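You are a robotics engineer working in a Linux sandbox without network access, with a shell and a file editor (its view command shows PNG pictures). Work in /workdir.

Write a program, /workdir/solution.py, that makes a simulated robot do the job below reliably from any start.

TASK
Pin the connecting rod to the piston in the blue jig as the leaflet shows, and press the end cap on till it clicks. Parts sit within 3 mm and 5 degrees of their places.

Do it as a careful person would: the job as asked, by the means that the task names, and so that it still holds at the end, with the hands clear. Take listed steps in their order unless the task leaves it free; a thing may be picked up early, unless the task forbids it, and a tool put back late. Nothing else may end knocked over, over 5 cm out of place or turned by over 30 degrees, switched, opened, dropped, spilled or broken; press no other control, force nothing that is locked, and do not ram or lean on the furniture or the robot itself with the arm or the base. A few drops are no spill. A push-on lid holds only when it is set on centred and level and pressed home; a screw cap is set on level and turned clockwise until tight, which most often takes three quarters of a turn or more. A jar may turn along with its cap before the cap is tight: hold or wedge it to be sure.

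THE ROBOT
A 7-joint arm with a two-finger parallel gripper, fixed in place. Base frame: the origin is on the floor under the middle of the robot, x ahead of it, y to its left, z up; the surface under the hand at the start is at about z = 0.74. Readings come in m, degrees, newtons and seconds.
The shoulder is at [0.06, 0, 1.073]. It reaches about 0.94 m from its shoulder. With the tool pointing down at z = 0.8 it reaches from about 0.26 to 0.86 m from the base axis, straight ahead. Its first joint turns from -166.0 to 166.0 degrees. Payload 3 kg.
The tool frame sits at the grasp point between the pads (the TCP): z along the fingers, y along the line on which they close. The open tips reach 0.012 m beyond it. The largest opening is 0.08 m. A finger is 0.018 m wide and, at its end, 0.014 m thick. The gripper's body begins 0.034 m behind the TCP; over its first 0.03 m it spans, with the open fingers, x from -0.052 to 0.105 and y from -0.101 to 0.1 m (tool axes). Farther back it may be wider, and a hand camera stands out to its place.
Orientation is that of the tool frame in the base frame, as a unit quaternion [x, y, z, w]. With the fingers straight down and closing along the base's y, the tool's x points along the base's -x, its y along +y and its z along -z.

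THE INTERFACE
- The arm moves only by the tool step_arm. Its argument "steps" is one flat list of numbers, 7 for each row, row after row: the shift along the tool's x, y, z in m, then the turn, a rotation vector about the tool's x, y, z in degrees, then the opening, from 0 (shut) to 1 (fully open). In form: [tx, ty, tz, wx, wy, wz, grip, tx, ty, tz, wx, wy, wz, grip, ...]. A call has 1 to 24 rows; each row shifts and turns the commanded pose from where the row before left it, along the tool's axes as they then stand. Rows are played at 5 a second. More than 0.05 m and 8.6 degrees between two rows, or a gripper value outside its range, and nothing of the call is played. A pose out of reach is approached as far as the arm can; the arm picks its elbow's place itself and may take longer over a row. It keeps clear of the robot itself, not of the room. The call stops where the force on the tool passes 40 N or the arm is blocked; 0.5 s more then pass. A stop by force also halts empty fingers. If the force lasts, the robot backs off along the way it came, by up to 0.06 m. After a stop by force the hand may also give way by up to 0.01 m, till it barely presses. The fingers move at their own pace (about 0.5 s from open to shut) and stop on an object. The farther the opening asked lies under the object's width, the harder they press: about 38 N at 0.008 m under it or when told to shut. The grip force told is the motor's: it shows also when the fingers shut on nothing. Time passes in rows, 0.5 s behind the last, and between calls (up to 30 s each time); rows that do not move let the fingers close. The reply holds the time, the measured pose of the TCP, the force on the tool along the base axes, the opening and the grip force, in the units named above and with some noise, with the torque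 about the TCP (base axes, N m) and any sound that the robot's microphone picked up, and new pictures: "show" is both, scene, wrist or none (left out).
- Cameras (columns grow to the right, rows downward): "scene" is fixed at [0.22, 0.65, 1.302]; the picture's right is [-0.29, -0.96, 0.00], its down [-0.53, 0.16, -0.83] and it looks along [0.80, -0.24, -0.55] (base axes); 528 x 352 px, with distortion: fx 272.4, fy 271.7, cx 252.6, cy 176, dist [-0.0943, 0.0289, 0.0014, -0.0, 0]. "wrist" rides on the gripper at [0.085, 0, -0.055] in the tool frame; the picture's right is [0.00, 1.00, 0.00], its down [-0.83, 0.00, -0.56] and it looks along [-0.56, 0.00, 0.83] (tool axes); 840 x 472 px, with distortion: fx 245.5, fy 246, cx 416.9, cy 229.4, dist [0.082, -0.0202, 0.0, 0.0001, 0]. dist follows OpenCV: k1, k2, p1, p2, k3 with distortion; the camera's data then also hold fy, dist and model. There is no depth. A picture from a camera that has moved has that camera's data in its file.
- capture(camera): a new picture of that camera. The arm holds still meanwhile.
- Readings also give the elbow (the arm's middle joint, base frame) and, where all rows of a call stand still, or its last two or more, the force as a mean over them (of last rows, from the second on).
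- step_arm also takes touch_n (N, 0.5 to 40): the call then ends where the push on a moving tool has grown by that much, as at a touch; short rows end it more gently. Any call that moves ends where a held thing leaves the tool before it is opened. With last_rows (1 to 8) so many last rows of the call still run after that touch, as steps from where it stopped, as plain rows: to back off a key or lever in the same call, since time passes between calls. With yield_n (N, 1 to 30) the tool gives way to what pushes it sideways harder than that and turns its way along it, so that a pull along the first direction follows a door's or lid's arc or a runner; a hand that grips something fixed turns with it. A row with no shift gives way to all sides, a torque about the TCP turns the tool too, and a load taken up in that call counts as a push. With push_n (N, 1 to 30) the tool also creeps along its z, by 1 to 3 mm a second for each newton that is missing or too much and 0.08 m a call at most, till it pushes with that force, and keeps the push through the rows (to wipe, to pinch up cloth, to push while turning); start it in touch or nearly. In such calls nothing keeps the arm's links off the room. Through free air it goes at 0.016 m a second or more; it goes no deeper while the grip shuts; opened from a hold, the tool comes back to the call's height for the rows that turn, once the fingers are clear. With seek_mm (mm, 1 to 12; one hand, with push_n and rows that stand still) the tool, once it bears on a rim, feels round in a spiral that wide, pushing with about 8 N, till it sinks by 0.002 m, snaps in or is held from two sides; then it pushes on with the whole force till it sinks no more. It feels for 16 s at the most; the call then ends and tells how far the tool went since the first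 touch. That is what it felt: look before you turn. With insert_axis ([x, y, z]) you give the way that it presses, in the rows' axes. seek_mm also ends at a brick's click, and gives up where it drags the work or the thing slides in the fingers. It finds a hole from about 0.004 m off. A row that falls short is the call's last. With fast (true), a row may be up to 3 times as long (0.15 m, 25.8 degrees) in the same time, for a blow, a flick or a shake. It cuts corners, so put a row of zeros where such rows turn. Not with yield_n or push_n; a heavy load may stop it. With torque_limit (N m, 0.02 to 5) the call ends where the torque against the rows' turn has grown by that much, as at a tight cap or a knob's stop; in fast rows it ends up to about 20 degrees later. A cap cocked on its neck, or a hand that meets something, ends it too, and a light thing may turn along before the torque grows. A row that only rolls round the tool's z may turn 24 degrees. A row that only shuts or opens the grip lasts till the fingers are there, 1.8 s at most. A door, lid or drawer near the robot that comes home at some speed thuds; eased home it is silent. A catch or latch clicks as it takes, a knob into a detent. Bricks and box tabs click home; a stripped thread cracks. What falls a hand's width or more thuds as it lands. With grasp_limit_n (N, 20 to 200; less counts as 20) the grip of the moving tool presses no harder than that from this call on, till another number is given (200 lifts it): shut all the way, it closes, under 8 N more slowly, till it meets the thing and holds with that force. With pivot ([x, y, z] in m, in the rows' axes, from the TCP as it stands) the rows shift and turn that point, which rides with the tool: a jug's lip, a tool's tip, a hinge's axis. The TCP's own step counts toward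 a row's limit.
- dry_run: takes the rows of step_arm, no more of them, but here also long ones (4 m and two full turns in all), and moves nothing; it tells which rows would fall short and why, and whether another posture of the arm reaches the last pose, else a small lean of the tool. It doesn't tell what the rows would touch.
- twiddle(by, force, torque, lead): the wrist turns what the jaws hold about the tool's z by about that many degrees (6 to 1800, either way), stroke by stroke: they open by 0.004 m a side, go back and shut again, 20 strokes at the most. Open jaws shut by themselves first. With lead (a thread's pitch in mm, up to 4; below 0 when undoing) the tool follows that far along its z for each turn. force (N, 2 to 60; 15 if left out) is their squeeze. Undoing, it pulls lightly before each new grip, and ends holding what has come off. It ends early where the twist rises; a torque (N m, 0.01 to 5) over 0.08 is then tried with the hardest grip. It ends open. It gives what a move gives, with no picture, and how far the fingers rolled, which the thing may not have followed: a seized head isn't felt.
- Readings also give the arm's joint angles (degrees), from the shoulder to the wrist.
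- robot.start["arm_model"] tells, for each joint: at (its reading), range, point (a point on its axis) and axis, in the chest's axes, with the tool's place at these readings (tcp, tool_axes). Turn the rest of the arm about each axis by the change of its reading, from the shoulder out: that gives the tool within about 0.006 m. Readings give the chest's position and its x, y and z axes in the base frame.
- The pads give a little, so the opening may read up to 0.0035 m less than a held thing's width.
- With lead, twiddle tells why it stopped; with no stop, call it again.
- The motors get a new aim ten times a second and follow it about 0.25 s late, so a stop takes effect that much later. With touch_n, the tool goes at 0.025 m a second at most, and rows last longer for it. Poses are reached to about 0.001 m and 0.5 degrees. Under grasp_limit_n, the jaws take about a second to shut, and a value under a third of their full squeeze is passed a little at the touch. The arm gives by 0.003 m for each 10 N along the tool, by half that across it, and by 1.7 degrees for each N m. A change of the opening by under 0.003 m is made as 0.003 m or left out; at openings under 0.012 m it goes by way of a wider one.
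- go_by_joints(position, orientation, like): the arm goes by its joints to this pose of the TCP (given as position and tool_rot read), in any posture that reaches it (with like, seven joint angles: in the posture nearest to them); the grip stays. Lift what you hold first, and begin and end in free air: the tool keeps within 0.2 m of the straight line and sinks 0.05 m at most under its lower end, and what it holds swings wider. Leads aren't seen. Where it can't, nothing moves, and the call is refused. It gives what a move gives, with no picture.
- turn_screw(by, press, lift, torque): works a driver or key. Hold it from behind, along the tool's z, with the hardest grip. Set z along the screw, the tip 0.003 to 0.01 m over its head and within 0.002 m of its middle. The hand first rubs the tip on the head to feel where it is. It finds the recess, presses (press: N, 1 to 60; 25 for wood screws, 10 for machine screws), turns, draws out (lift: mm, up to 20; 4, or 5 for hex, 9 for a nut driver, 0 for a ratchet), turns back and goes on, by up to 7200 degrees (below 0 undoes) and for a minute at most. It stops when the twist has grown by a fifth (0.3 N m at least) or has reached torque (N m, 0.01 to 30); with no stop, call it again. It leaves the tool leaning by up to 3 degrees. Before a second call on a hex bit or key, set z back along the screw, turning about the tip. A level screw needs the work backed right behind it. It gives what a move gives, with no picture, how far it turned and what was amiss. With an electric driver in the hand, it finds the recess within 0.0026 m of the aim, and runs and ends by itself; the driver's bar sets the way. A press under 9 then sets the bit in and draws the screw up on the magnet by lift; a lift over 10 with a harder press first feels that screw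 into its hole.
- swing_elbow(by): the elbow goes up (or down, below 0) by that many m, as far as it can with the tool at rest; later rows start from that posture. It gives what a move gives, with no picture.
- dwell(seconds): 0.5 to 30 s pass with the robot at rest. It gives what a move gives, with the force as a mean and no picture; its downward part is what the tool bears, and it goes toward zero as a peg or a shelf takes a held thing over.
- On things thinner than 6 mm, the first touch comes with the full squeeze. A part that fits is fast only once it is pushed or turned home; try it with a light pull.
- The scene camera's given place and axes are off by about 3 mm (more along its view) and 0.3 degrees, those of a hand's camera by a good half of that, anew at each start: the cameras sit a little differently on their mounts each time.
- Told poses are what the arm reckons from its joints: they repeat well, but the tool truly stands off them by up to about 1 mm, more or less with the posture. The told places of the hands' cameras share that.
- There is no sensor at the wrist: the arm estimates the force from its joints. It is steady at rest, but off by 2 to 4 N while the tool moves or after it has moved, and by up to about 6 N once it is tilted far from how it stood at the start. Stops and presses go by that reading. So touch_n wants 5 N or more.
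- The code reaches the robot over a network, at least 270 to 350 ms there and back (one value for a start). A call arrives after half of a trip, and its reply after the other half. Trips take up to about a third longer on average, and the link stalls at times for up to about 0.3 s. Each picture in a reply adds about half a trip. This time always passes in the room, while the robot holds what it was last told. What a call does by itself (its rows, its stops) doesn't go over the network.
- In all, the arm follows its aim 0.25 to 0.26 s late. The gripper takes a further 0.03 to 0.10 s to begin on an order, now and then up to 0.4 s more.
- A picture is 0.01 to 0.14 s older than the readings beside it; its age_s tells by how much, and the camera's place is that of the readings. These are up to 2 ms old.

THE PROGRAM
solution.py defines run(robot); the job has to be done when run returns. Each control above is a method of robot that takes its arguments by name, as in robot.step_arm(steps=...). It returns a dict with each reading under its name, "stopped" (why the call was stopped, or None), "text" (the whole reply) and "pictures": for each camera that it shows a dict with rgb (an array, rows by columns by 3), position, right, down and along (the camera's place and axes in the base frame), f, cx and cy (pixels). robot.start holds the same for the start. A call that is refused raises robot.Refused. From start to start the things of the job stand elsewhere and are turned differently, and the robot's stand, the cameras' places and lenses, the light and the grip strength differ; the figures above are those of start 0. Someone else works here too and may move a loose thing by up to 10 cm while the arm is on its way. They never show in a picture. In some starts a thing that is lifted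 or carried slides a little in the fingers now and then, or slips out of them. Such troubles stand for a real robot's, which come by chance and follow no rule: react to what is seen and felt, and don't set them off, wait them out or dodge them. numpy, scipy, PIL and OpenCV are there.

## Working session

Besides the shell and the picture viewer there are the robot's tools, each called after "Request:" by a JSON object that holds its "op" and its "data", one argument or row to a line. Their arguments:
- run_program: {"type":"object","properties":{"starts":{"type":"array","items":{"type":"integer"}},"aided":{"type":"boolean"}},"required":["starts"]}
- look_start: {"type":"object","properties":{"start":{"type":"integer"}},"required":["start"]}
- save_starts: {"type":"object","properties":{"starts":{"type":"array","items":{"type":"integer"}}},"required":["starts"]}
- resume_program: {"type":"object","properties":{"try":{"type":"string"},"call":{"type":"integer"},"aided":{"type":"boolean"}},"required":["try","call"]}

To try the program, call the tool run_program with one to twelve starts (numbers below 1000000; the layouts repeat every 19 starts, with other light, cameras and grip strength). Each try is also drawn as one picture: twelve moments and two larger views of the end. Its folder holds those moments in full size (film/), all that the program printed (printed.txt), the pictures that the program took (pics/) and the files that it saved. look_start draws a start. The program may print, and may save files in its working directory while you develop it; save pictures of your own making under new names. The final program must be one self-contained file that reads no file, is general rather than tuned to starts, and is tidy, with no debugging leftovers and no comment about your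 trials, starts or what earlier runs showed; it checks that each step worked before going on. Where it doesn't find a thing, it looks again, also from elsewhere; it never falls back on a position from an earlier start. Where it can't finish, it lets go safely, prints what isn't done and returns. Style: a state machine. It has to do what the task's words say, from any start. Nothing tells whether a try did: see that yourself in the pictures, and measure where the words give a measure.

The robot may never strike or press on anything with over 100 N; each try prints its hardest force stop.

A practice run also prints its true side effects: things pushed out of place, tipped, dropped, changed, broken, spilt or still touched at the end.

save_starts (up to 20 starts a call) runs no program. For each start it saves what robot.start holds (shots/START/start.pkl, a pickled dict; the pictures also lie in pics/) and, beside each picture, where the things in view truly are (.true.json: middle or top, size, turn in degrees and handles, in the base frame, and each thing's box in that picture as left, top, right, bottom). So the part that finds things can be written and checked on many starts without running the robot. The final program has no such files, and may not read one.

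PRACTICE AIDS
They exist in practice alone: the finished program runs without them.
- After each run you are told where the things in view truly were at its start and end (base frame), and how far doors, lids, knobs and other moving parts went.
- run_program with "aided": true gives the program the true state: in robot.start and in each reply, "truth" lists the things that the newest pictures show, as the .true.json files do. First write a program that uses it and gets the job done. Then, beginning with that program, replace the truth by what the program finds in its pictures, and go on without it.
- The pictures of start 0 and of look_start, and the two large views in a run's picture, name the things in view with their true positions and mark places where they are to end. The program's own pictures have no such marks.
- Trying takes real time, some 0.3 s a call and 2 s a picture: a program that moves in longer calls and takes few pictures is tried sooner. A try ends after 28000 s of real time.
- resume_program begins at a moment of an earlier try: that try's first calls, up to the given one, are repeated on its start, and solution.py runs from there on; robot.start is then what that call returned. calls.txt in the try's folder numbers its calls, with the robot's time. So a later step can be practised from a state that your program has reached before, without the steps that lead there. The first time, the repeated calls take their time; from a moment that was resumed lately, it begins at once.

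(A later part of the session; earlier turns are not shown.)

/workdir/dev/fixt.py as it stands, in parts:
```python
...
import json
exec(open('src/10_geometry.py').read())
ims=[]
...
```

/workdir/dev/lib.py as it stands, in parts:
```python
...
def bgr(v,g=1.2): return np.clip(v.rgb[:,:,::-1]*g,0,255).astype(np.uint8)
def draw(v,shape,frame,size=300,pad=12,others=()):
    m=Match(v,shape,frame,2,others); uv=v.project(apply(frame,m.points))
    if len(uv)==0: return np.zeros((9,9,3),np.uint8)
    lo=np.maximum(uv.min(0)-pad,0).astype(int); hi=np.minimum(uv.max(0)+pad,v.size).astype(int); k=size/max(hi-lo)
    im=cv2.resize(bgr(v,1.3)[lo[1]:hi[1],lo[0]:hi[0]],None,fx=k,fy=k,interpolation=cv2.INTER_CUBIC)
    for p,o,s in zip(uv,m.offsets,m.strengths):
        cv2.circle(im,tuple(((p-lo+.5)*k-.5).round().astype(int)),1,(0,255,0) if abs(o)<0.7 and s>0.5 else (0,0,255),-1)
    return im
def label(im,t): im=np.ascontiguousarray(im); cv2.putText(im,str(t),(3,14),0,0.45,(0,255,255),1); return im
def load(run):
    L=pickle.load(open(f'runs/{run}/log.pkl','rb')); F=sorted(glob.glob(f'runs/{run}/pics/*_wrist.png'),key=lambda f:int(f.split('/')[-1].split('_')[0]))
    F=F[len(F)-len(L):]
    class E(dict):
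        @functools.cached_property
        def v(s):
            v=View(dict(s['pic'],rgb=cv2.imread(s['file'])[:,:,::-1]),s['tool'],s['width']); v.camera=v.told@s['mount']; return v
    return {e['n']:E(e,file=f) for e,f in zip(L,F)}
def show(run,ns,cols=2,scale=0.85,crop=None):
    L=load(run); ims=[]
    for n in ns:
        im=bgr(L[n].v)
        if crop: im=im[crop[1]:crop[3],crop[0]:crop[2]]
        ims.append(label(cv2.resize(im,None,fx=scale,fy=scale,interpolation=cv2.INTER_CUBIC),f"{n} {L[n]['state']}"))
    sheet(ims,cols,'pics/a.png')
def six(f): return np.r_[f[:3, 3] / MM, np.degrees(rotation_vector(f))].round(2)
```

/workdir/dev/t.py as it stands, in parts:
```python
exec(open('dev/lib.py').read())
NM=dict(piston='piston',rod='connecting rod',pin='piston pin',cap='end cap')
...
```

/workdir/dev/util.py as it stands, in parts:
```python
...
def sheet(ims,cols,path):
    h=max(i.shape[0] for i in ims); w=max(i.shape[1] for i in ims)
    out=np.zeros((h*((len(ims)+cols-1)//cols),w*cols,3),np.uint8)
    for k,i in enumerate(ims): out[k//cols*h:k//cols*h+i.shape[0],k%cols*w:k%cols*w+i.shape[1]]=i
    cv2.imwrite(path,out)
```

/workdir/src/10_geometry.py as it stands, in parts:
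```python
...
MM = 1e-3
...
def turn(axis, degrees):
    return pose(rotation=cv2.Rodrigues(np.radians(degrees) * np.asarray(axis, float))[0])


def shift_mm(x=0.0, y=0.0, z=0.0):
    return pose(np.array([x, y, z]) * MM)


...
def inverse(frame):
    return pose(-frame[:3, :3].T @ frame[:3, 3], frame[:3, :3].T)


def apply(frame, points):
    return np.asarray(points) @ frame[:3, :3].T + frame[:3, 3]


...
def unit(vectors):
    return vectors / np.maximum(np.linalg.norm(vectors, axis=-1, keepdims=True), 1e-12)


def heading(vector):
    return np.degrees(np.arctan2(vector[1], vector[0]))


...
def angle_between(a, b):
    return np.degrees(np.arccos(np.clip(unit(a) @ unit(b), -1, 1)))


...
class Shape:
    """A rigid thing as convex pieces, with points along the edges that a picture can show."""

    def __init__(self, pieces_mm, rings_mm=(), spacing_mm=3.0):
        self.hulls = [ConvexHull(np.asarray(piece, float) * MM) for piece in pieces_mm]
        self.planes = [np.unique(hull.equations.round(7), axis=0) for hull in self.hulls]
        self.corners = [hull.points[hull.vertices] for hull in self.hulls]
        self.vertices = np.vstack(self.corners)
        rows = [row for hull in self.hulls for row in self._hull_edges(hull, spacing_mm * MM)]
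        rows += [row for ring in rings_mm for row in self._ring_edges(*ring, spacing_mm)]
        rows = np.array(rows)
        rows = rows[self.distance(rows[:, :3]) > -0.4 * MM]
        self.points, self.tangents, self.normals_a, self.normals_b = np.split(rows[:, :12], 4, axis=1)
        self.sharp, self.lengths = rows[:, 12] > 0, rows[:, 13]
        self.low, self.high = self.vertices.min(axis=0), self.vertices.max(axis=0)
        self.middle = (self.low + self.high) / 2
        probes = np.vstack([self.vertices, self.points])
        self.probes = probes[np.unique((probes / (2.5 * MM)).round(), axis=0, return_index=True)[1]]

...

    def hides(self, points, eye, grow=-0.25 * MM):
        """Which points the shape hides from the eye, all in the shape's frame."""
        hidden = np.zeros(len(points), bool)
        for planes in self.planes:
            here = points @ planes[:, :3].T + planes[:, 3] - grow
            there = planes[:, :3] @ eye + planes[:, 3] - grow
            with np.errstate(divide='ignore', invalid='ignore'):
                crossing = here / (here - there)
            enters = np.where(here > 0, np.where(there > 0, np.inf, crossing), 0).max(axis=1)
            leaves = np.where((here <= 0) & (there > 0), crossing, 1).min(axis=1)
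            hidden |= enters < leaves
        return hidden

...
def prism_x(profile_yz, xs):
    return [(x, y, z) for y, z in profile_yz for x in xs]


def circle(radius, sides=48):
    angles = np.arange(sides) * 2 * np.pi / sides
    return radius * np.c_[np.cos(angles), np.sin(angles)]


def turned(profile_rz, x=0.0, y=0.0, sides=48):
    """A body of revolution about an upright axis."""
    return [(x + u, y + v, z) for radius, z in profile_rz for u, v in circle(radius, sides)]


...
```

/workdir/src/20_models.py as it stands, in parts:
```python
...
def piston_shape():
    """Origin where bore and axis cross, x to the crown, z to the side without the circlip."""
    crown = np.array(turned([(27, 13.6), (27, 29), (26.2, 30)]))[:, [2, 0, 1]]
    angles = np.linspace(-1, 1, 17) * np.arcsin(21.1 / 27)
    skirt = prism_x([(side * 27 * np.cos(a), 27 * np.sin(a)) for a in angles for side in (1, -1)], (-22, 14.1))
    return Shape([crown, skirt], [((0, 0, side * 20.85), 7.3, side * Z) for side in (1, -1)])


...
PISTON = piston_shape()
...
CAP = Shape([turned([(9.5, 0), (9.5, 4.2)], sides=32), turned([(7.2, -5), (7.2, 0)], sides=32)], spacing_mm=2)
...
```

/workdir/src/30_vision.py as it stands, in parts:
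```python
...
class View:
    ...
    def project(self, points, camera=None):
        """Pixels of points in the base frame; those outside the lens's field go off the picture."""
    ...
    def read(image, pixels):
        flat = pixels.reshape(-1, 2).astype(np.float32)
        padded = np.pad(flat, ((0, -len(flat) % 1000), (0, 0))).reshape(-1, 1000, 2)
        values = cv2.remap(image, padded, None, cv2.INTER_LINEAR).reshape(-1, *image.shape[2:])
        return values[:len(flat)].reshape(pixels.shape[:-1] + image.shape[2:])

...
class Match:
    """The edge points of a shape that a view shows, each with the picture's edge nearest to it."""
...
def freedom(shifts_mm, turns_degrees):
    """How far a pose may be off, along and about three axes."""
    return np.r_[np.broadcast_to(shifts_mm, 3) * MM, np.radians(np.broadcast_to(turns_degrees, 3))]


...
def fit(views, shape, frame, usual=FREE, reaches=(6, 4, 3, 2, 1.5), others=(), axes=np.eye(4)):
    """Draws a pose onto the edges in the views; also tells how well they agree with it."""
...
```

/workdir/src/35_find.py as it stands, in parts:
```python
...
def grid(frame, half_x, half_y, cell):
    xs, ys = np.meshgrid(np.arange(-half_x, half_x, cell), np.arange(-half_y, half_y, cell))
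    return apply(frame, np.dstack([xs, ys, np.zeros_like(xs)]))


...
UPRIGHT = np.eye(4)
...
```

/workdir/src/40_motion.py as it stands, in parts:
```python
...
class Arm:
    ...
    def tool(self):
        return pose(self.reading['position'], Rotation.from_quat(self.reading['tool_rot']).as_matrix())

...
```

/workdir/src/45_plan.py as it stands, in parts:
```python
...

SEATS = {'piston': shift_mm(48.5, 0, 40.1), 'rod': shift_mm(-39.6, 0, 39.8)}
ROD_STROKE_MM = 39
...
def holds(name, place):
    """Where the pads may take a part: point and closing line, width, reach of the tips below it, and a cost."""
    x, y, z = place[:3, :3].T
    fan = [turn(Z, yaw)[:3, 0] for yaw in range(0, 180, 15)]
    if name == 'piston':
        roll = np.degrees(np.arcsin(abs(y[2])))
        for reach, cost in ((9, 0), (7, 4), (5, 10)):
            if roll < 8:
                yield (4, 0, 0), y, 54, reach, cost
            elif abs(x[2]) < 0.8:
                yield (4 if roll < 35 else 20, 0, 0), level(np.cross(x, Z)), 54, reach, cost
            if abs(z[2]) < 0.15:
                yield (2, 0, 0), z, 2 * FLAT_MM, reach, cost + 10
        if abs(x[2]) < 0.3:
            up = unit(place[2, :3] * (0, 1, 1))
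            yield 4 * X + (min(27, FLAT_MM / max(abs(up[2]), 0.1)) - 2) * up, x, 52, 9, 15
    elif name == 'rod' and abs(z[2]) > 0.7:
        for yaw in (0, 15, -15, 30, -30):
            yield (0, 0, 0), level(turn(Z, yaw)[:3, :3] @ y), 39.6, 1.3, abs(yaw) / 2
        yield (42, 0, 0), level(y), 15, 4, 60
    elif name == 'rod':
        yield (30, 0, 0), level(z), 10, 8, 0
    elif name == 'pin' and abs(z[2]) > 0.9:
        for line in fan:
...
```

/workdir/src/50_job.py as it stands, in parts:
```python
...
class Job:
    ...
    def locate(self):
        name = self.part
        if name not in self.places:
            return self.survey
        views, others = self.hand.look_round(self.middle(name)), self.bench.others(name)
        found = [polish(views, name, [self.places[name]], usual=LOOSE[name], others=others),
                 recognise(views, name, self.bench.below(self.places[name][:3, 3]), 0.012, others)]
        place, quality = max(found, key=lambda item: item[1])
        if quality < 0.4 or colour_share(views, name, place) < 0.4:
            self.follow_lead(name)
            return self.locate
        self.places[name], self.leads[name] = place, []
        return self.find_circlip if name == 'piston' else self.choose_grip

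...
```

```bash
cd /workdir && cat > dev/x.py <<'E'
exec(open('dev/lib.py').read())
crown = np.array(turned([(27, 13.6), (27, 29), (26.2, 30)]))[:, [2, 0, 1]]
angles = np.linspace(-1, 1, 17) * np.arcsin(21.1 / 27)
skirt = prism_x([(side * 27 * np.cos(a), 27 * np.sin(a)) for a in angles for side in (1, -1)], (-22, 14.1))
BARE=Shape([crown,skirt])
ims=[]
for run in ['014_start0','014_start19','014_start7','014_start12','013_start15','011_start4']:
    L=load(run)
    es=[e for e in L.values() if e['state'].startswith('find_circlip')]
    V=[e.v for e in es]; P=es[0]['places']['piston']; s=np.sign(P[2,2])
    P0,q0=fit(V,PISTON,P,freedom(2,2))
    P2,q=fit(V,BARE,P,freedom(2,2))
    print(run,q0,q,six(inverse(P2)@P0))
    F=P2@turn(X,0 if s>0 else 180)
    ang=np.radians(np.arange(0,360,6))
    rs=np.arange(4.5,9.6,0.1); zs=np.arange(15,23,0.2)
    S=np.zeros((len(zs),len(rs)))
    for v in V:
        light=np.log(v.rgb.mean(axis=2)+6)
        eye=apply(inverse(F),v.eye); far=np.cos(ang-np.radians(heading(-eye)))>-0.3
        for i,z in enumerate(zs):
            def ring(d): return v.read(light,v.project(apply(F,np.stack([(rs[:,None]+d)*np.cos(ang),(rs[:,None]+d)*np.sin(ang),0*rs[:,None]*ang+z],-1)*MM)))
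            S[i]+=np.minimum(np.abs(ring(0.15)-ring(-0.15)),0.12)[:,far].mean(1)
    im=cv2.applyColorMap(np.uint8(255*S/S.max()),cv2.COLORMAP_JET)[::-1]
    im=cv2.resize(im,None,fx=10,fy=10,interpolation=cv2.INTER_NEAREST)
    for r in range(5,10): cv2.putText(im,str(r),(int((r-4.5)*100)+2,395),0,0.5,(255,255,255),1)
    for z in range(16,23): cv2.putText(im,str(z),(0,int((22.8-z)*50)+10),0,0.5,(255,255,255),1)
    ims.append(label(im,run))
sheet(ims,3,'pics/a.png')
E
python dev/x.py
```

```text
014_start0 0.590301862820226 0.590301862820226 [0. 0. 0. 0. 0. 0.]
014_start19 0.4858994031930827 0.4858994031930827 [0. 0. 0. 0. 0. 0.]
014_start7 0.59405351043177 0.59405351043177 [0. 0. 0. 0. 0. 0.]
014_start12 0.5000305171896589 0.5000305171896589 [0. 0. 0. 0. 0. 0.]
013_start15 0.5340285800217647 0.5340285800217647 [0. 0. 0. 0. 0. 0.]
011_start4 0.4703782518602931 0.4703782518602931 [0. 0. 0. 0. 0. 0.]
```

View /workdir/pics/a.png

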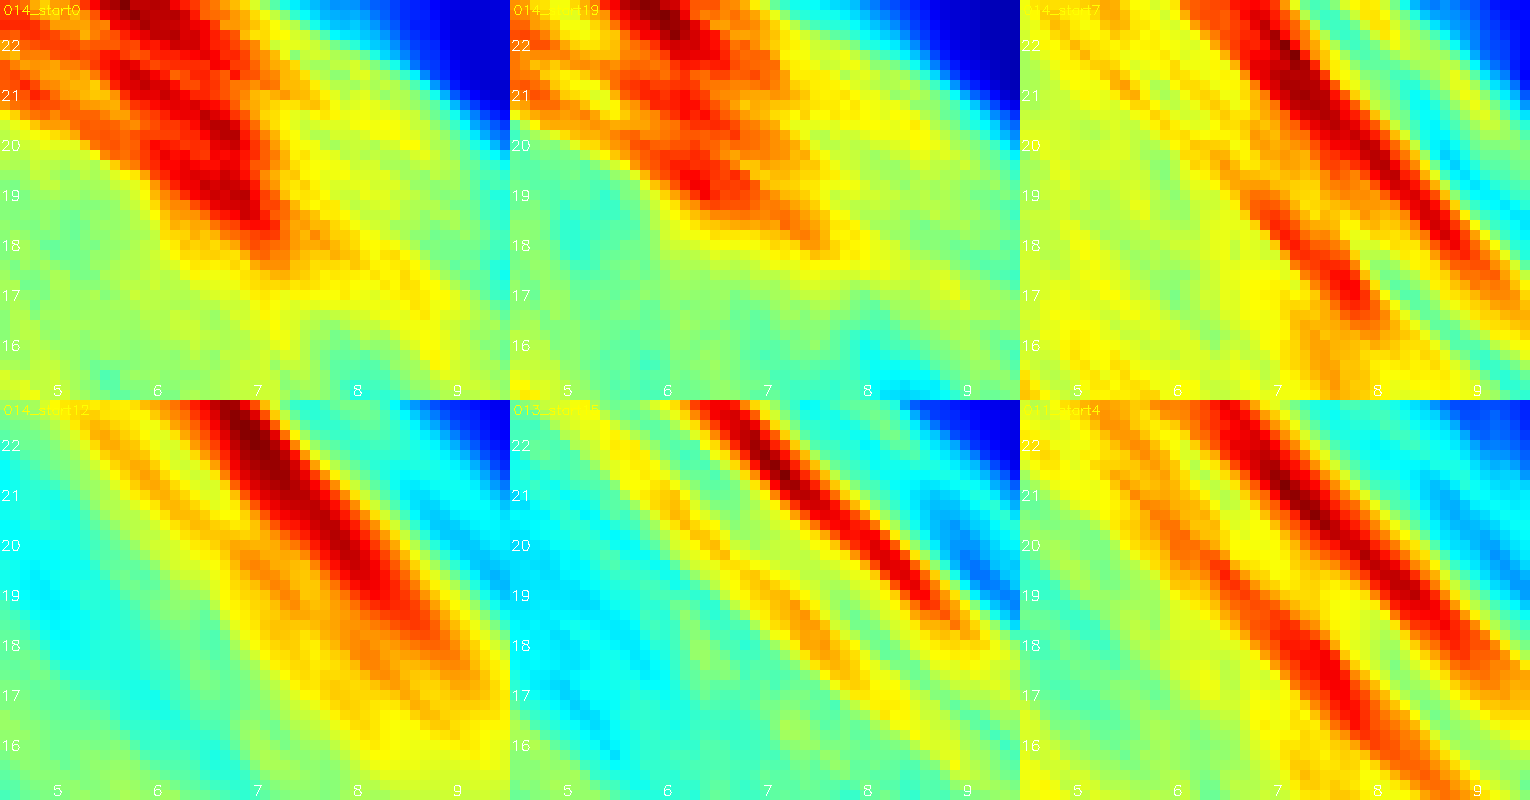

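```bash
cd /workdir && cat > dev/x.py <<'E'
exec(open('dev/lib.py').read())
ims=[]
for run in ['014_start7']:
    L=load(run)
    es=[e for e in L.values() if e['state'].startswith('find_circlip')]
    V=[e.v for e in es]; P=es[0]['places']['piston']; s=np.sign(P[2,2])
    P0,q0=fit(V,PISTON,P,freedom(2,2))
    for v in V: ims.append(draw(v,PISTON,P0,size=640,pad=25))
sheet(ims,2,'pics/a.png')
E
python dev/x.py
```

```text
(no output)
```

View /workdir/pics/a.png

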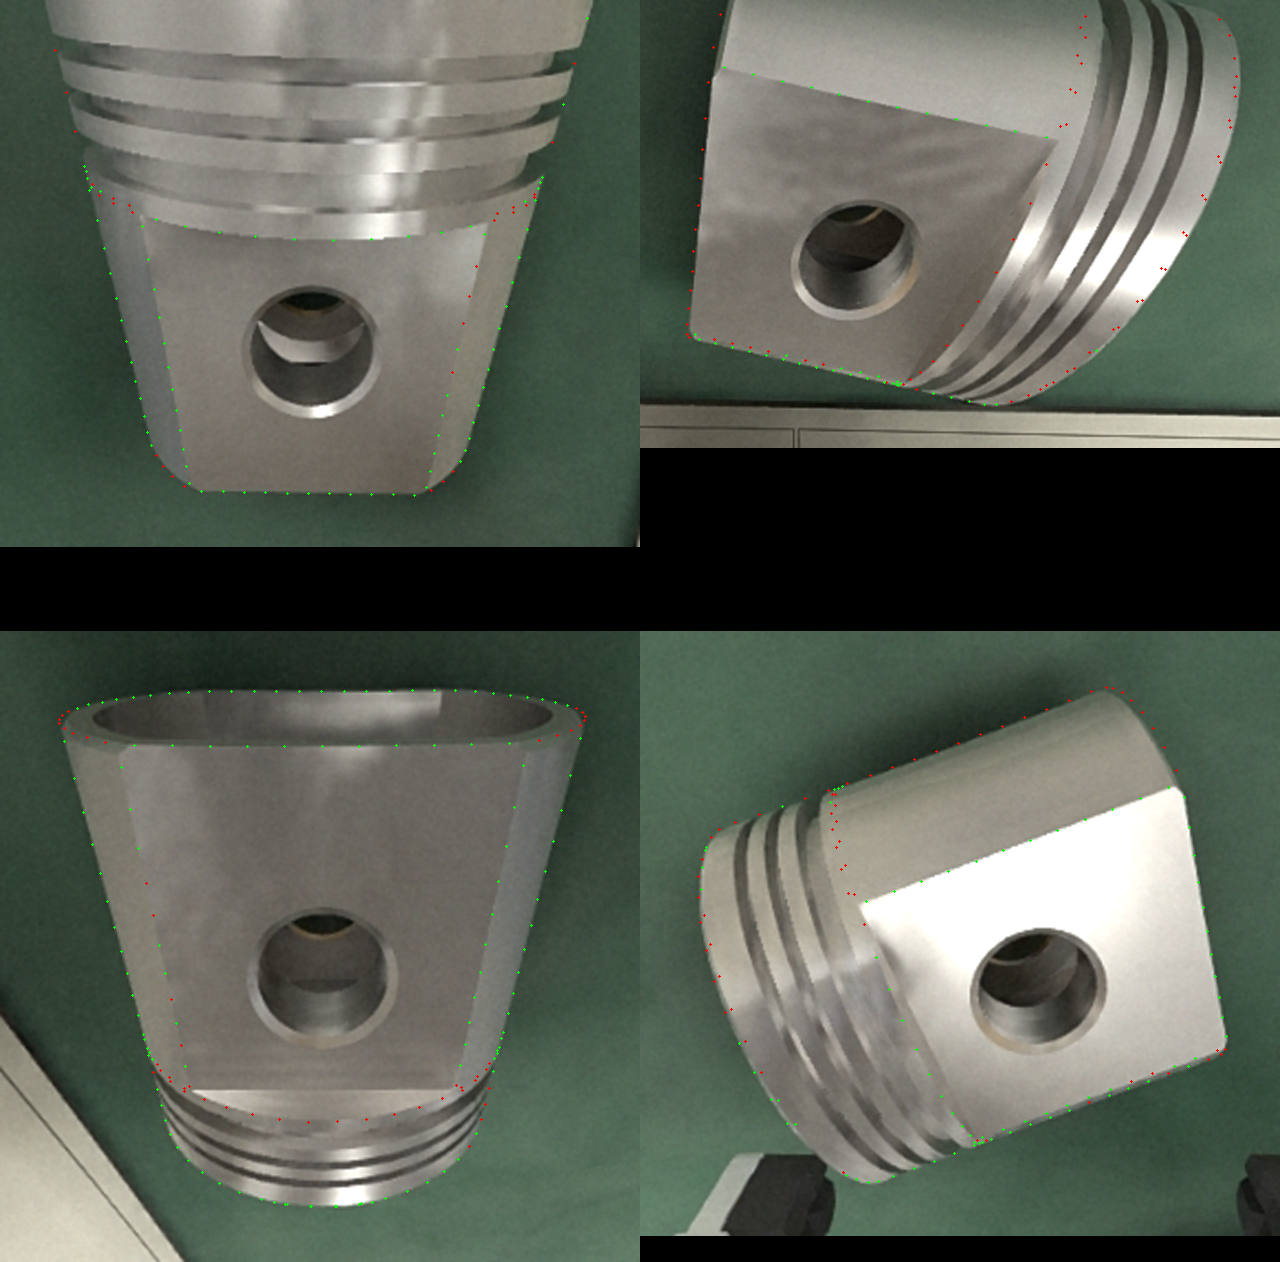

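```bash
cd /workdir && cat > dev/x.py <<'E'
exec(open('dev/lib.py').read())
ims=[]
for run in ['014_start7','013_start15']:
    L=load(run)
    es=[e for e in L.values() if e['state'].startswith('find_circlip')]
    V=[e.v for e in es]; P=es[0]['places']['piston']; s=np.sign(P[2,2])
    P0,q0=fit(V,PISTON,P,freedom(2,2))
    for v in V:
        F=P0@shift_mm(z=21.1)
        g=np.arange(-25,25,0.125)*MM
        pts=apply(F,np.dstack([*np.meshgrid(g,g),np.zeros((len(g),len(g)))]))
        im=np.clip(v.read(v.rgb,v.project(pts))[:,:,::-1]*1.2,0,255).astype(np.uint8).copy()
        for r in (7.2,8.2):
            for a in range(0,360,20): cv2.circle(im,(int(200+8*r*np.cos(np.radians(a))),int(200+8*r*np.sin(np.radians(a)))),1,(0,0,255),-1)
        for x in range(-22,14,3):
            for y in (-16.85,16.85): cv2.circle(im,(int(200+8*x),int(200+8*y)),1,(0,0,255),-1)
        for y in range(-15,16,3):
            for x in (-22,13.6): cv2.circle(im,(int(200+8*x),int(200+8*y)),1,(0,0,255),-1)
        ims.append(label(im,(apply(inverse(F),v.eye)/MM).round()))
sheet(ims,4,'pics/a.png')
E
python dev/x.py
```

```text
(no output)
```

View /workdir/pics/a.png

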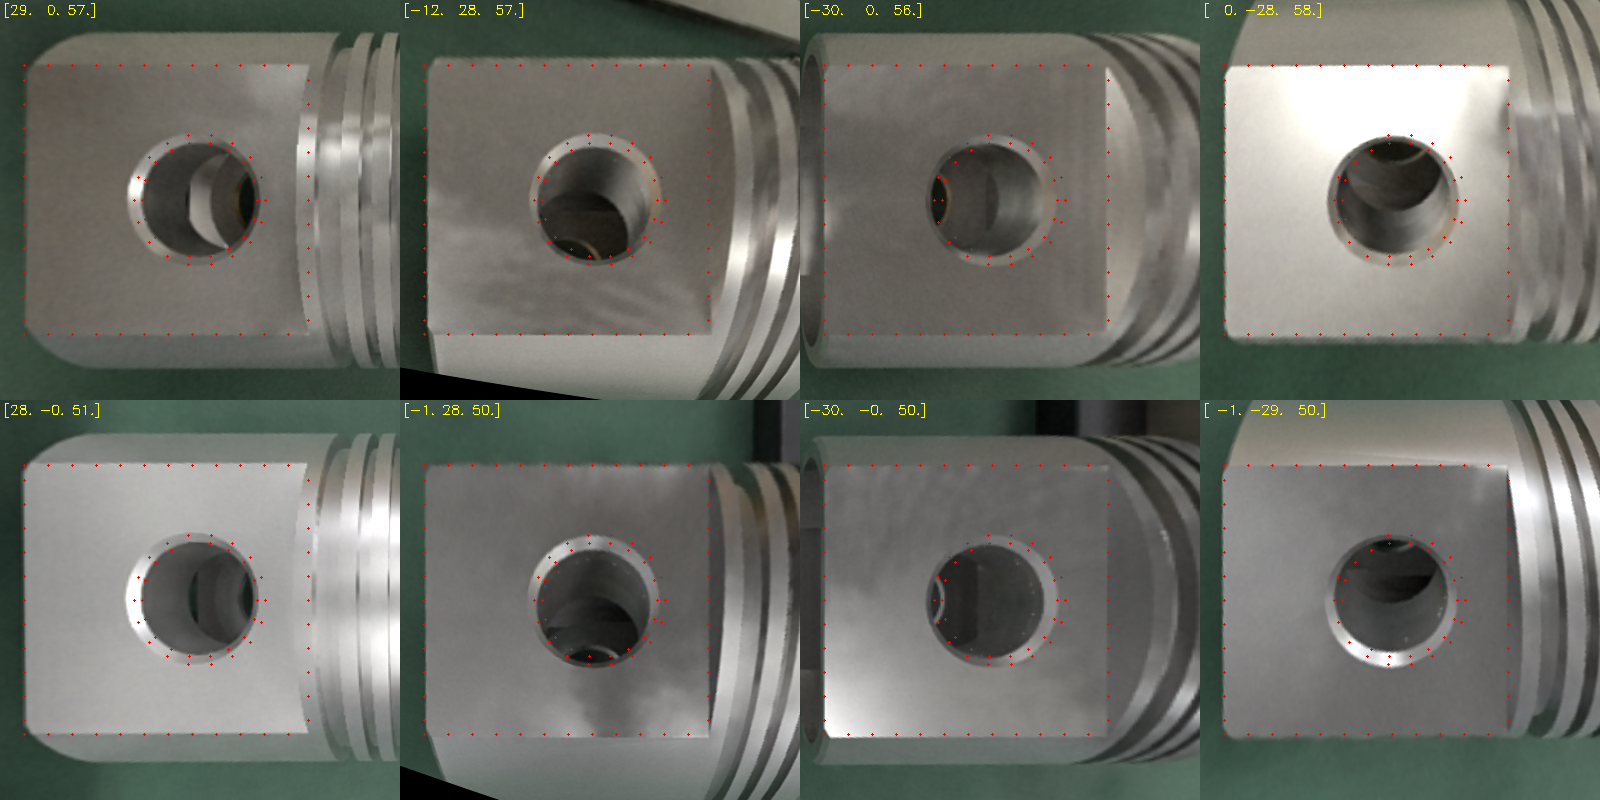

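```bash
cd /workdir && python - <<'E'
p='src/20_models.py'; s=open(p).read()
s=s.replace("turned([(27, 13.6), (27, 29), (26.2, 30)])","turned([(27, 14.6), (27, 30), (26.2, 31)])")
s=s.replace("(-22, 14.1))","(-21, 15.1))")
s=s.replace("[((0, 0, side * 20.85), 7.3, side * Z) for side in (1, -1)])","[((0, 0, side * 20.1), 7.15, side * Z) for side in (1, -1)], skin_mm=1.15)")
open(p,'w').write(s)
p='src/10_geometry.py'; s=open(p).read()
s=s.replace('''    """A rigid thing as convex pieces, with points along the edges that a picture can show."""

    def __init__(self, pieces_mm, rings_mm=(), spacing_mm=3.0):
''','''    """A rigid thing as convex pieces, with points along the edges that a picture can show.

    Rings are the rims of holes and screws; edges less than skin_mm under the surface count as in sight.
    """

    def __init__(self, pieces_mm, rings_mm=(), spacing_mm=3.0, skin_mm=0.25):
        self.skin = skin_mm * MM
''')
s=s.replace("> -0.4 * MM]","> -self.skin]")
s=s.replace("def hides(self, points, eye, grow=-0.25 * MM):","def hides(self, points, eye):")
s=s.replace("+ planes[:, 3] - grow","+ planes[:, 3] + self.skin")
open(p,'w').write(s)
p='src/45_plan.py'; s=open(p).read()
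s=s.replace("shift_mm(48.5, 0, 40.1), 'rod': shift_mm(-39.6, 0, 39.8)","shift_mm(48, 0, 40.1), 'rod': shift_mm(-40, 0, 39.8)")
s=s.replace("yield (4, 0, 0), y, 54","yield (5, 0, 0), y, 54").replace("(4 if roll < 35 else 20, 0, 0)","(5 if roll < 35 else 21, 0, 0)").replace("yield (2, 0, 0), z","yield (3, 0, 0), z").replace("yield 4 * X +","yield 5 * X +")
open(p,'w').write(s)
E
grep -n "grow" src/*.py
cat > dev/x.py <<'E'
exec(open('dev/lib.py').read())
ims=[]
for run in ['014_start0','014_start19','014_start7','014_start12','013_start15','011_start4']:
    L=load(run)
    es=[e for e in L.values() if e['state'].startswith('find_circlip')]
    V=[e.v for e in es]; P=es[0]['places']['piston']@shift_mm(-1); s=np.sign(P[2,2])
    P2,q=fit(V,PISTON,P,freedom(2,2))
    print(run,q,six(inverse(P2)@P))
    F=P2@turn(X,0 if s>0 else 180)
    ang=np.radians(np.arange(0,360,6))
    rs=np.arange(4.5,9.6,0.1); zs=np.arange(15,23,0.2)
    S=np.zeros((len(zs),len(rs)))
    for v in V:
        light=np.log(v.rgb.mean(axis=2)+6)
        eye=apply(inverse(F),v.eye); far=np.cos(ang-np.radians(heading(-eye)))>-2
        for i,z in enumerate(zs):
            def ring(d): return v.read(light,v.project(apply(F,np.stack([(rs[:,None]+d)*np.cos(ang),(rs[:,None]+d)*np.sin(ang),0*rs[:,None]*ang+z],-1)*MM)))
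            S[i]+=np.minimum(np.abs(ring(0.15)-ring(-0.15)),0.12)[:,far].mean(1)
    im=cv2.applyColorMap(np.uint8(255*S/S.max()),cv2.COLORMAP_JET)[::-1]
    im=cv2.resize(im,None,fx=10,fy=10,interpolation=cv2.INTER_NEAREST)
    for r in range(5,10): cv2.putText(im,str(r),(int((r-4.5)*100)+2,395),0,0.5,(255,255,255),1)
    for z in range(16,23): cv2.putText(im,str(z),(0,int((22.8-z)*50)+10),0,0.5,(255,255,255),1)
    ims.append(label(im,run))
sheet(ims,3,'pics/a.png')
E
python dev/x.py
```

```text
src/30_vision.py:77:    def cover(self, shape, frame, grow_px=0):
src/30_vision.py:87:        return cv2.dilate(mask, np.ones((2 * grow_px + 1,) * 2, np.uint8)).astype(np.float32)
014_start0 0.5368043457414233 [ 0.12  0.15  0.12 -0.41  0.28  0.11]
014_start19 0.4523341519823897 [ 0.18 -0.3  -0.11 -0.26  0.01 -0.01]
014_start7 0.5731280377559184 [ 0.08 -0.24 -0.25 -0.21 -0.07 -0.03]
014_start12 0.45847735755653485 [-0.27 -0.08 -0.11 -0.69 -0.04  0.17]
013_start15 0.524395022856639 [-0.15 -0.1  -0.13  0.04 -0.03 -0.03]
011_start4 0.45121697408271166 [-0.3  -0.36  0.07  0.31  0.09 -0.06]
```

View /workdir/pics/a.png

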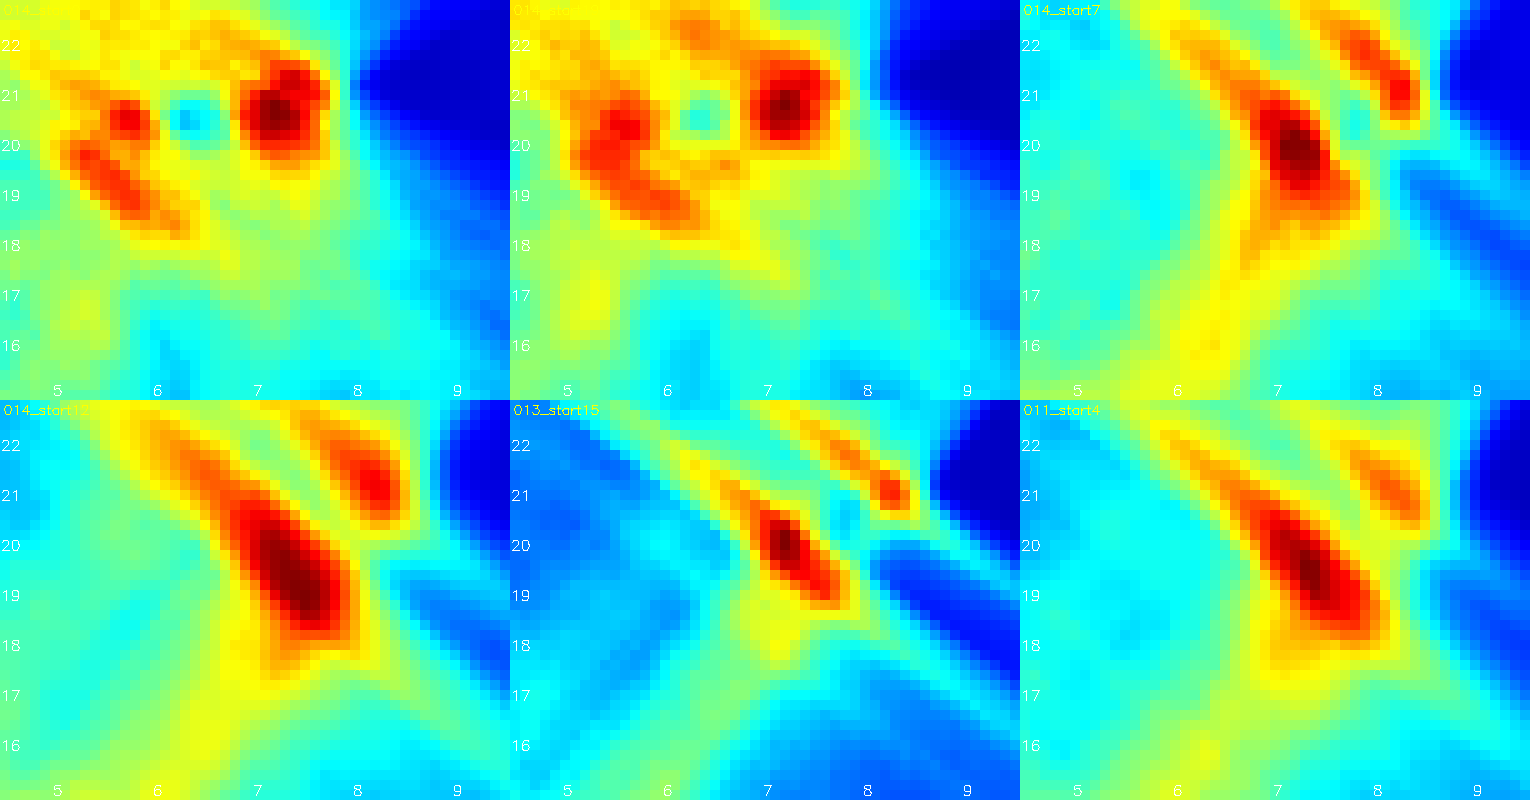

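```bash
cd /workdir && sed -i 's/side \* 20.1), 7.15, side \* Z) for side in (1, -1)\], skin_mm=1.15/side * 20.2), 7.2, side * Z) for side in (1, -1)], skin_mm=1.0/' src/20_models.py && cat > dev/x.py <<'E'
exec(open('dev/lib.py').read())
def feats(v,P):
    eye=apply(inverse(P),v.eye); side=np.sign(eye[2])
    F=P@turn(X,0 if side>0 else 180)
    light=np.log(cv2.GaussianBlur(v.rgb.mean(axis=2),(0,0),0.6)+6)
    shifts=grid(UPRIGHT,0.95*MM,0.95*MM,0.15*MM).reshape(-1,1,3)
    def ring(r,z): return v.read(light,v.project(apply(F,shifts+np.c_[circle(r,36),np.full(36,z)]*MM)))
    def rim(r,z): return np.minimum(np.abs(ring(r+0.3,z)-ring(r-0.3,z)),0.2).mean(axis=1)/0.2
    def rimd(r,z): return np.clip(ring(r+0.3,z)-ring(r-0.3,z),-0.2,0.2).mean(axis=1)/0.2
    i=(rimd(7.2,20.6)+0.5*(rim(5.7,20.5)-rim(6.45,20.5))).argmax()
    j=(rim(7.2,19.9)+rim(8.25,21.1)-rim(9.2,21.1)).argmax()
    clip=(rim(7.2,20.6)+rim(5.7,20.5)-rim(6.45,20.5)-rim(8.25,21.1))
    opn=(rim(7.2,19.9)+rim(8.25,21.1)-rim(6.2,20.5)-rim(9.2,21.1))
    k=rimd(7.2,20.3).argmax()
    sd=ring(6.45,20.5).std(axis=1)
    return np.array([clip.max(),opn.max(),clip.max()-opn.max(),sd.min(),sd[k],rim(5.7,20.5)[k],rim(6.45,20.5)[k],rim(8.25,21.1)[k],*shifts[k,0,:2]/MM])
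for run in ['014_start0','014_start19','014_start10','014_start29','014_start7','014_start12','013_start15','013_start7','011_start4','009_start6']:
    L=load(run)
    es=[e for e in L.values() if e['state'].startswith('find_circlip')]
    for e in es:
        v=e.v; P=e['places']['piston']@shift_mm(-1); s=np.sign(P[2,2])
        P2,q=fit([v],PISTON,P,freedom(1,1))
        F=P2@shift_mm(z=s*20.85)
        print(run,s,round(angle_between(v.eye-F[:3,3],s*F[:3,2])),round(q,2),feats(v,P2).round(2))
E
python dev/x.py
```

```text
014_start0 -1.0 46 0.71 [ 1.25  0.82  0.42  0.06  0.11  0.63  0.76  0.4  -0.05 -0.5 ]
014_start0 -1.0 34 0.61 [ 1.55  0.74  0.81  0.07  0.09  0.87  0.62  0.21 -0.2  -0.2 ]
014_start0 -1.0 13 0.61 [ 1.79  0.69  1.1   0.03  0.06  0.87  0.4   0.16 -0.05 -0.2 ]
014_start0 -1.0 31 0.64 [ 1.53  0.63  0.91  0.05  0.13  0.72  0.78  0.33 -0.2  -0.5 ]
014_start19 -1.0 48 0.66 [ 1.19  0.69  0.5   0.04  0.12  0.68  0.75  0.39 -0.05 -0.5 ]
014_start19 -1.0 34 0.61 [ 1.52  0.75  0.77  0.05  0.07  0.83  0.63  0.22 -0.2  -0.2 ]
014_start19 -1.0 12 0.61 [ 1.73  0.71  1.02  0.06  0.1   0.91  0.31  0.12 -0.05 -0.2 ]
014_start19 -1.0 34 0.57 [ 1.61  0.6   1.    0.05  0.16  0.78  0.79  0.34 -0.2  -0.5 ]
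014_start10 -1.0 79 0.52 [0.48 0.09 0.39 0.12 0.48 0.8  0.66 0.42 0.85 0.85]
014_start10 -1.0 79 0.72 [ 0.53  0.05  0.47  0.19  0.39  0.75  0.71  0.43 -0.8   0.85]
014_start10 -1.0 49 0.49 [1.22 0.57 0.65 0.05 0.05 0.86 0.48 0.16 0.1  0.1 ]
014_start29 -1.0 81 0.57 [0.41 0.19 0.23 0.15 0.18 0.83 0.66 0.53 0.1  0.55]
014_start29 -1.0 81 0.7 [0.49 0.06 0.43 0.23 0.31 0.78 0.66 0.44 0.85 0.1 ]
014_start29 -1.0 54 0.46 [ 1.21  0.55  0.66  0.07  0.1   0.88  0.7   0.34 -0.5   0.25]
014_start7 1.0 28 0.74 [ 0.62  1.45 -0.84  0.28  0.39  0.39  0.44  0.32  0.7   0.1 ]
014_start7 1.0 27 0.64 [ 0.53  1.3  -0.77  0.32  0.49  0.45  0.45  0.62 -0.2   0.25]
014_start7 1.0 27 0.75 [ 0.31  1.23 -0.92  0.22  0.41  0.3   0.4   0.49 -0.35 -0.2 ]
014_start7 1.0 26 0.67 [ 0.29  1.33 -1.04  0.31  0.46  0.34  0.63  0.44 -0.2  -0.65]
014_start12 1.0 27 0.68 [ 0.48  0.93 -0.45  0.19  0.2   0.39  0.56  0.28  0.85  0.1 ]
014_start12 1.0 27 0.61 [ 0.46  1.1  -0.65  0.28  0.36  0.35  0.49  0.36  0.1   0.55]
014_start12 1.0 26 0.66 [ 0.44  1.22 -0.78  0.2   0.29  0.3   0.51  0.46 -0.5   0.1 ]
014_start12 1.0 28 0.57 [ 0.46  1.1  -0.64  0.13  0.29  0.4   0.65  0.49 -0.05 -0.5 ]
013_start15 1.0 30 0.67 [ 0.67  1.53 -0.86  0.22  0.3   0.32  0.39  0.77  0.25 -0.2 ]
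013_start15 1.0 28 0.62 [ 0.54  1.43 -0.89  0.21  0.37  0.47  0.4   0.86  0.1   0.1 ]
013_start15 1.0 30 0.73 [ 0.54  1.49 -0.94  0.14  0.22  0.36  0.52  0.33 -0.65 -0.05]
013_start15 1.0 30 0.66 [ 0.65  1.49 -0.84  0.17  0.38  0.28  0.38  0.41 -0.05 -0.5 ]
013_start7 1.0 28 0.73 [ 0.51  1.38 -0.87  0.26  0.42  0.36  0.53  0.51  0.55 -0.2 ]
013_start7 1.0 28 0.65 [ 0.56  1.21 -0.65  0.31  0.46  0.51  0.44  0.63 -0.2   0.25]
013_start7 1.0 28 0.76 [ 0.48  1.28 -0.8   0.26  0.44  0.35  0.41  0.52 -0.35 -0.05]
013_start7 1.0 26 0.63 [ 0.27  1.32 -1.05  0.3   0.53  0.37  0.48  0.81 -0.05 -0.35]
011_start4 1.0 30 0.7 [ 0.74  1.28 -0.54  0.17  0.4   0.36  0.5   0.47  0.55  0.25]
011_start4 1.0 26 0.57 [ 0.46  1.34 -0.88  0.24  0.38  0.34  0.51  0.46  0.1   0.55]
011_start4 1.0 26 0.75 [ 0.34  1.53 -1.19  0.16  0.23  0.3   0.37  0.76 -0.2  -0.2 ]
011_start4 1.0 28 0.6 [ 0.58  1.28 -0.69  0.21  0.38  0.49  0.51  0.69 -0.2  -0.2 ]
009_start6 1.0 28 0.68 [ 0.42  1.19 -0.77  0.29  0.38  0.39  0.7   0.74 -0.2  -0.05]
009_start6 1.0 27 0.61 [ 0.61  1.1  -0.48  0.27  0.48  0.35  0.39  0.41 -0.2   0.25]
009_start6 1.0 25 0.81 [ 0.43  1.32 -0.89  0.2   0.48  0.31  0.39  0.55 -0.35 -0.2 ]
009_start6 1.0 25 0.68 [ 0.46  1.38 -0.92  0.22  0.46  0.37  0.41  0.82 -0.05 -0.2 ]
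```

```bash
cd /workdir && cat > dev/x.py <<'E'
exec(open('dev/lib.py').read())
ims=[]
for run,ns in [('014_start0',[320,322,328,333,339]),('014_start10',[212,215,217]),('014_start12',[189,191,197,203,209])]:
    L=load(run)
    for n in ns:
        e=L[n]; v=e.v
        c=v.project(apply(v.tool,(0,0,0.011))).astype(int)
        k=4; lo=c-40
        im=cv2.resize(bgr(v,1.3)[lo[1]:lo[1]+80,lo[0]:lo[0]+80],None,fx=k,fy=k,interpolation=cv2.INTER_CUBIC)
        if e['load']:
            H=L[ns[0] if run!='014_start10' else 215]['hold']
            m=Match(v,CAP,v.tool@H,2); uv=v.project(apply(v.tool@H,m.points))
            for p,o,s in zip(uv,m.offsets,m.strengths):
                cv2.circle(im,tuple(((p-lo+.5)*k-.5).round().astype(int)),1,(0,255,0) if abs(o)<0.7 and s>0.5 else (0,0,255),-1)
        ims.append(label(im,f'{run} {n}'))
    while len(ims)%5: ims.append(np.zeros((9,9,3),np.uint8))
sheet(ims,5,'pics/a.png')
E
python dev/x.py
```

```text
(no output)
```

View /workdir/pics/a.png

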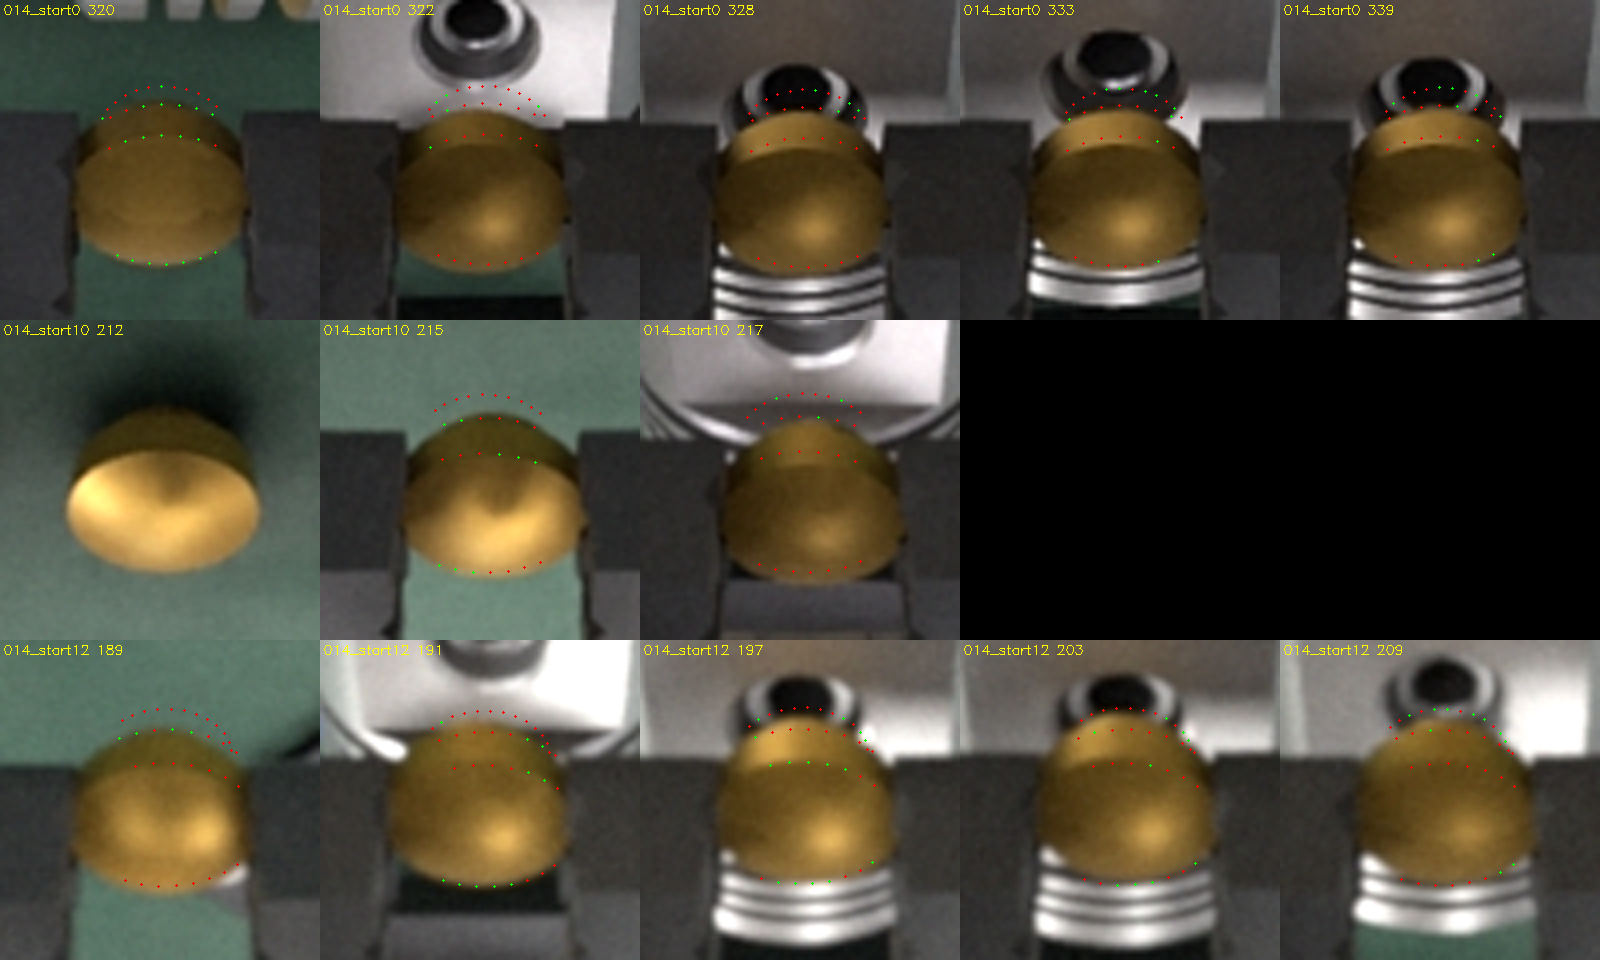

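```bash
cd /workdir && cat > dev/x.py <<'E'
exec(open('dev/lib.py').read())
from util import aimed as aim2
L=load('014_start0')
for n in [285,287,291,317,320,322,328,333,339]:
    if n in L: e=L[n]; print(n,six(inverse(e['tool'])@e.v.told), e['pic']['position'], e['pic']['right'], e['pic'].get('age_s'))
ims=[]
for run in ['014_start0','014_start10','014_start12','013_start15']:
    L=load(run)
    P=[e for e in L.values() if e['state']=='pick:cap'][-1]['places'].get('cap')
    if P is None: P=[e for e in L.values() if e['state']=='pick:cap' and 'cap' in e['places']][-1]['places']['cap']
    c=[]
    for n,e in L.items():
        if e['load']=='cap' : break
        v=e.v; d=v.eye-P[:3,3]
        if v.read(v.open,v.project(P[:3,3][None]))[0]>0.9 and np.linalg.norm(d)<0.3: c.append((angle_between(d,Z)-60*np.linalg.norm(d),n))
    for _,n in sorted(c)[::-1][:5]:
        v=L[n].v; d=v.eye-P[:3,3]; a=unit(-d); r=unit(np.cross(a,Z)); dn=np.cross(a,r)
        g=np.linspace(-16,16,300)*MM
        im=cv2.remap(bgr(v,1.4),*np.float32(v.project(P[:3,3]+g[None,:,None]*r+g[:,None,None]*dn)).transpose(2,0,1),cv2.INTER_CUBIC)
        ims.append(label(im,f'{run} {n} {angle_between(d,Z):.0f} {np.linalg.norm(d)/MM:.0f}'))
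    while len(ims)%5: ims.append(np.zeros((9,9,3),np.uint8))
sheet(ims,5,'pics/a.png')
E
python dev/x.py
```

```text
317 [ 85.9   -0.49 -54.12 -26.82 -26.79  87.06] [0.6576 0.2554 0.816 ] [-0.0058 -1.      0.0021] 0.046
320 [ 85.52  -0.59 -54.55 -26.81 -26.79  87.07] [0.6578 0.2554 0.8463] [-0.006 -1.     0.002] 0.033
322 [ 84.6   -0.53 -54.88 -26.71 -26.87  87.11] [0.6357 0.1492 0.8941] [-0.9999  0.0098  0.0081] 0.034
328 [ 84.75  -0.74 -55.01 -26.83 -26.8   87.09] [0.6357 0.1495 0.8807] [-1.      0.006   0.0058] 0.032
333 [ 84.71  -0.76 -54.86 -26.77 -26.71  87.2 ] [0.6364 0.1512 0.8785] [-0.9999  0.0047  0.0096] 0.04
339 [ 84.88  -0.89 -54.84 -26.86 -26.77  87.08] [0.6363 0.149  0.8778] [-0.9999  0.0044  0.0108] 0.034
```

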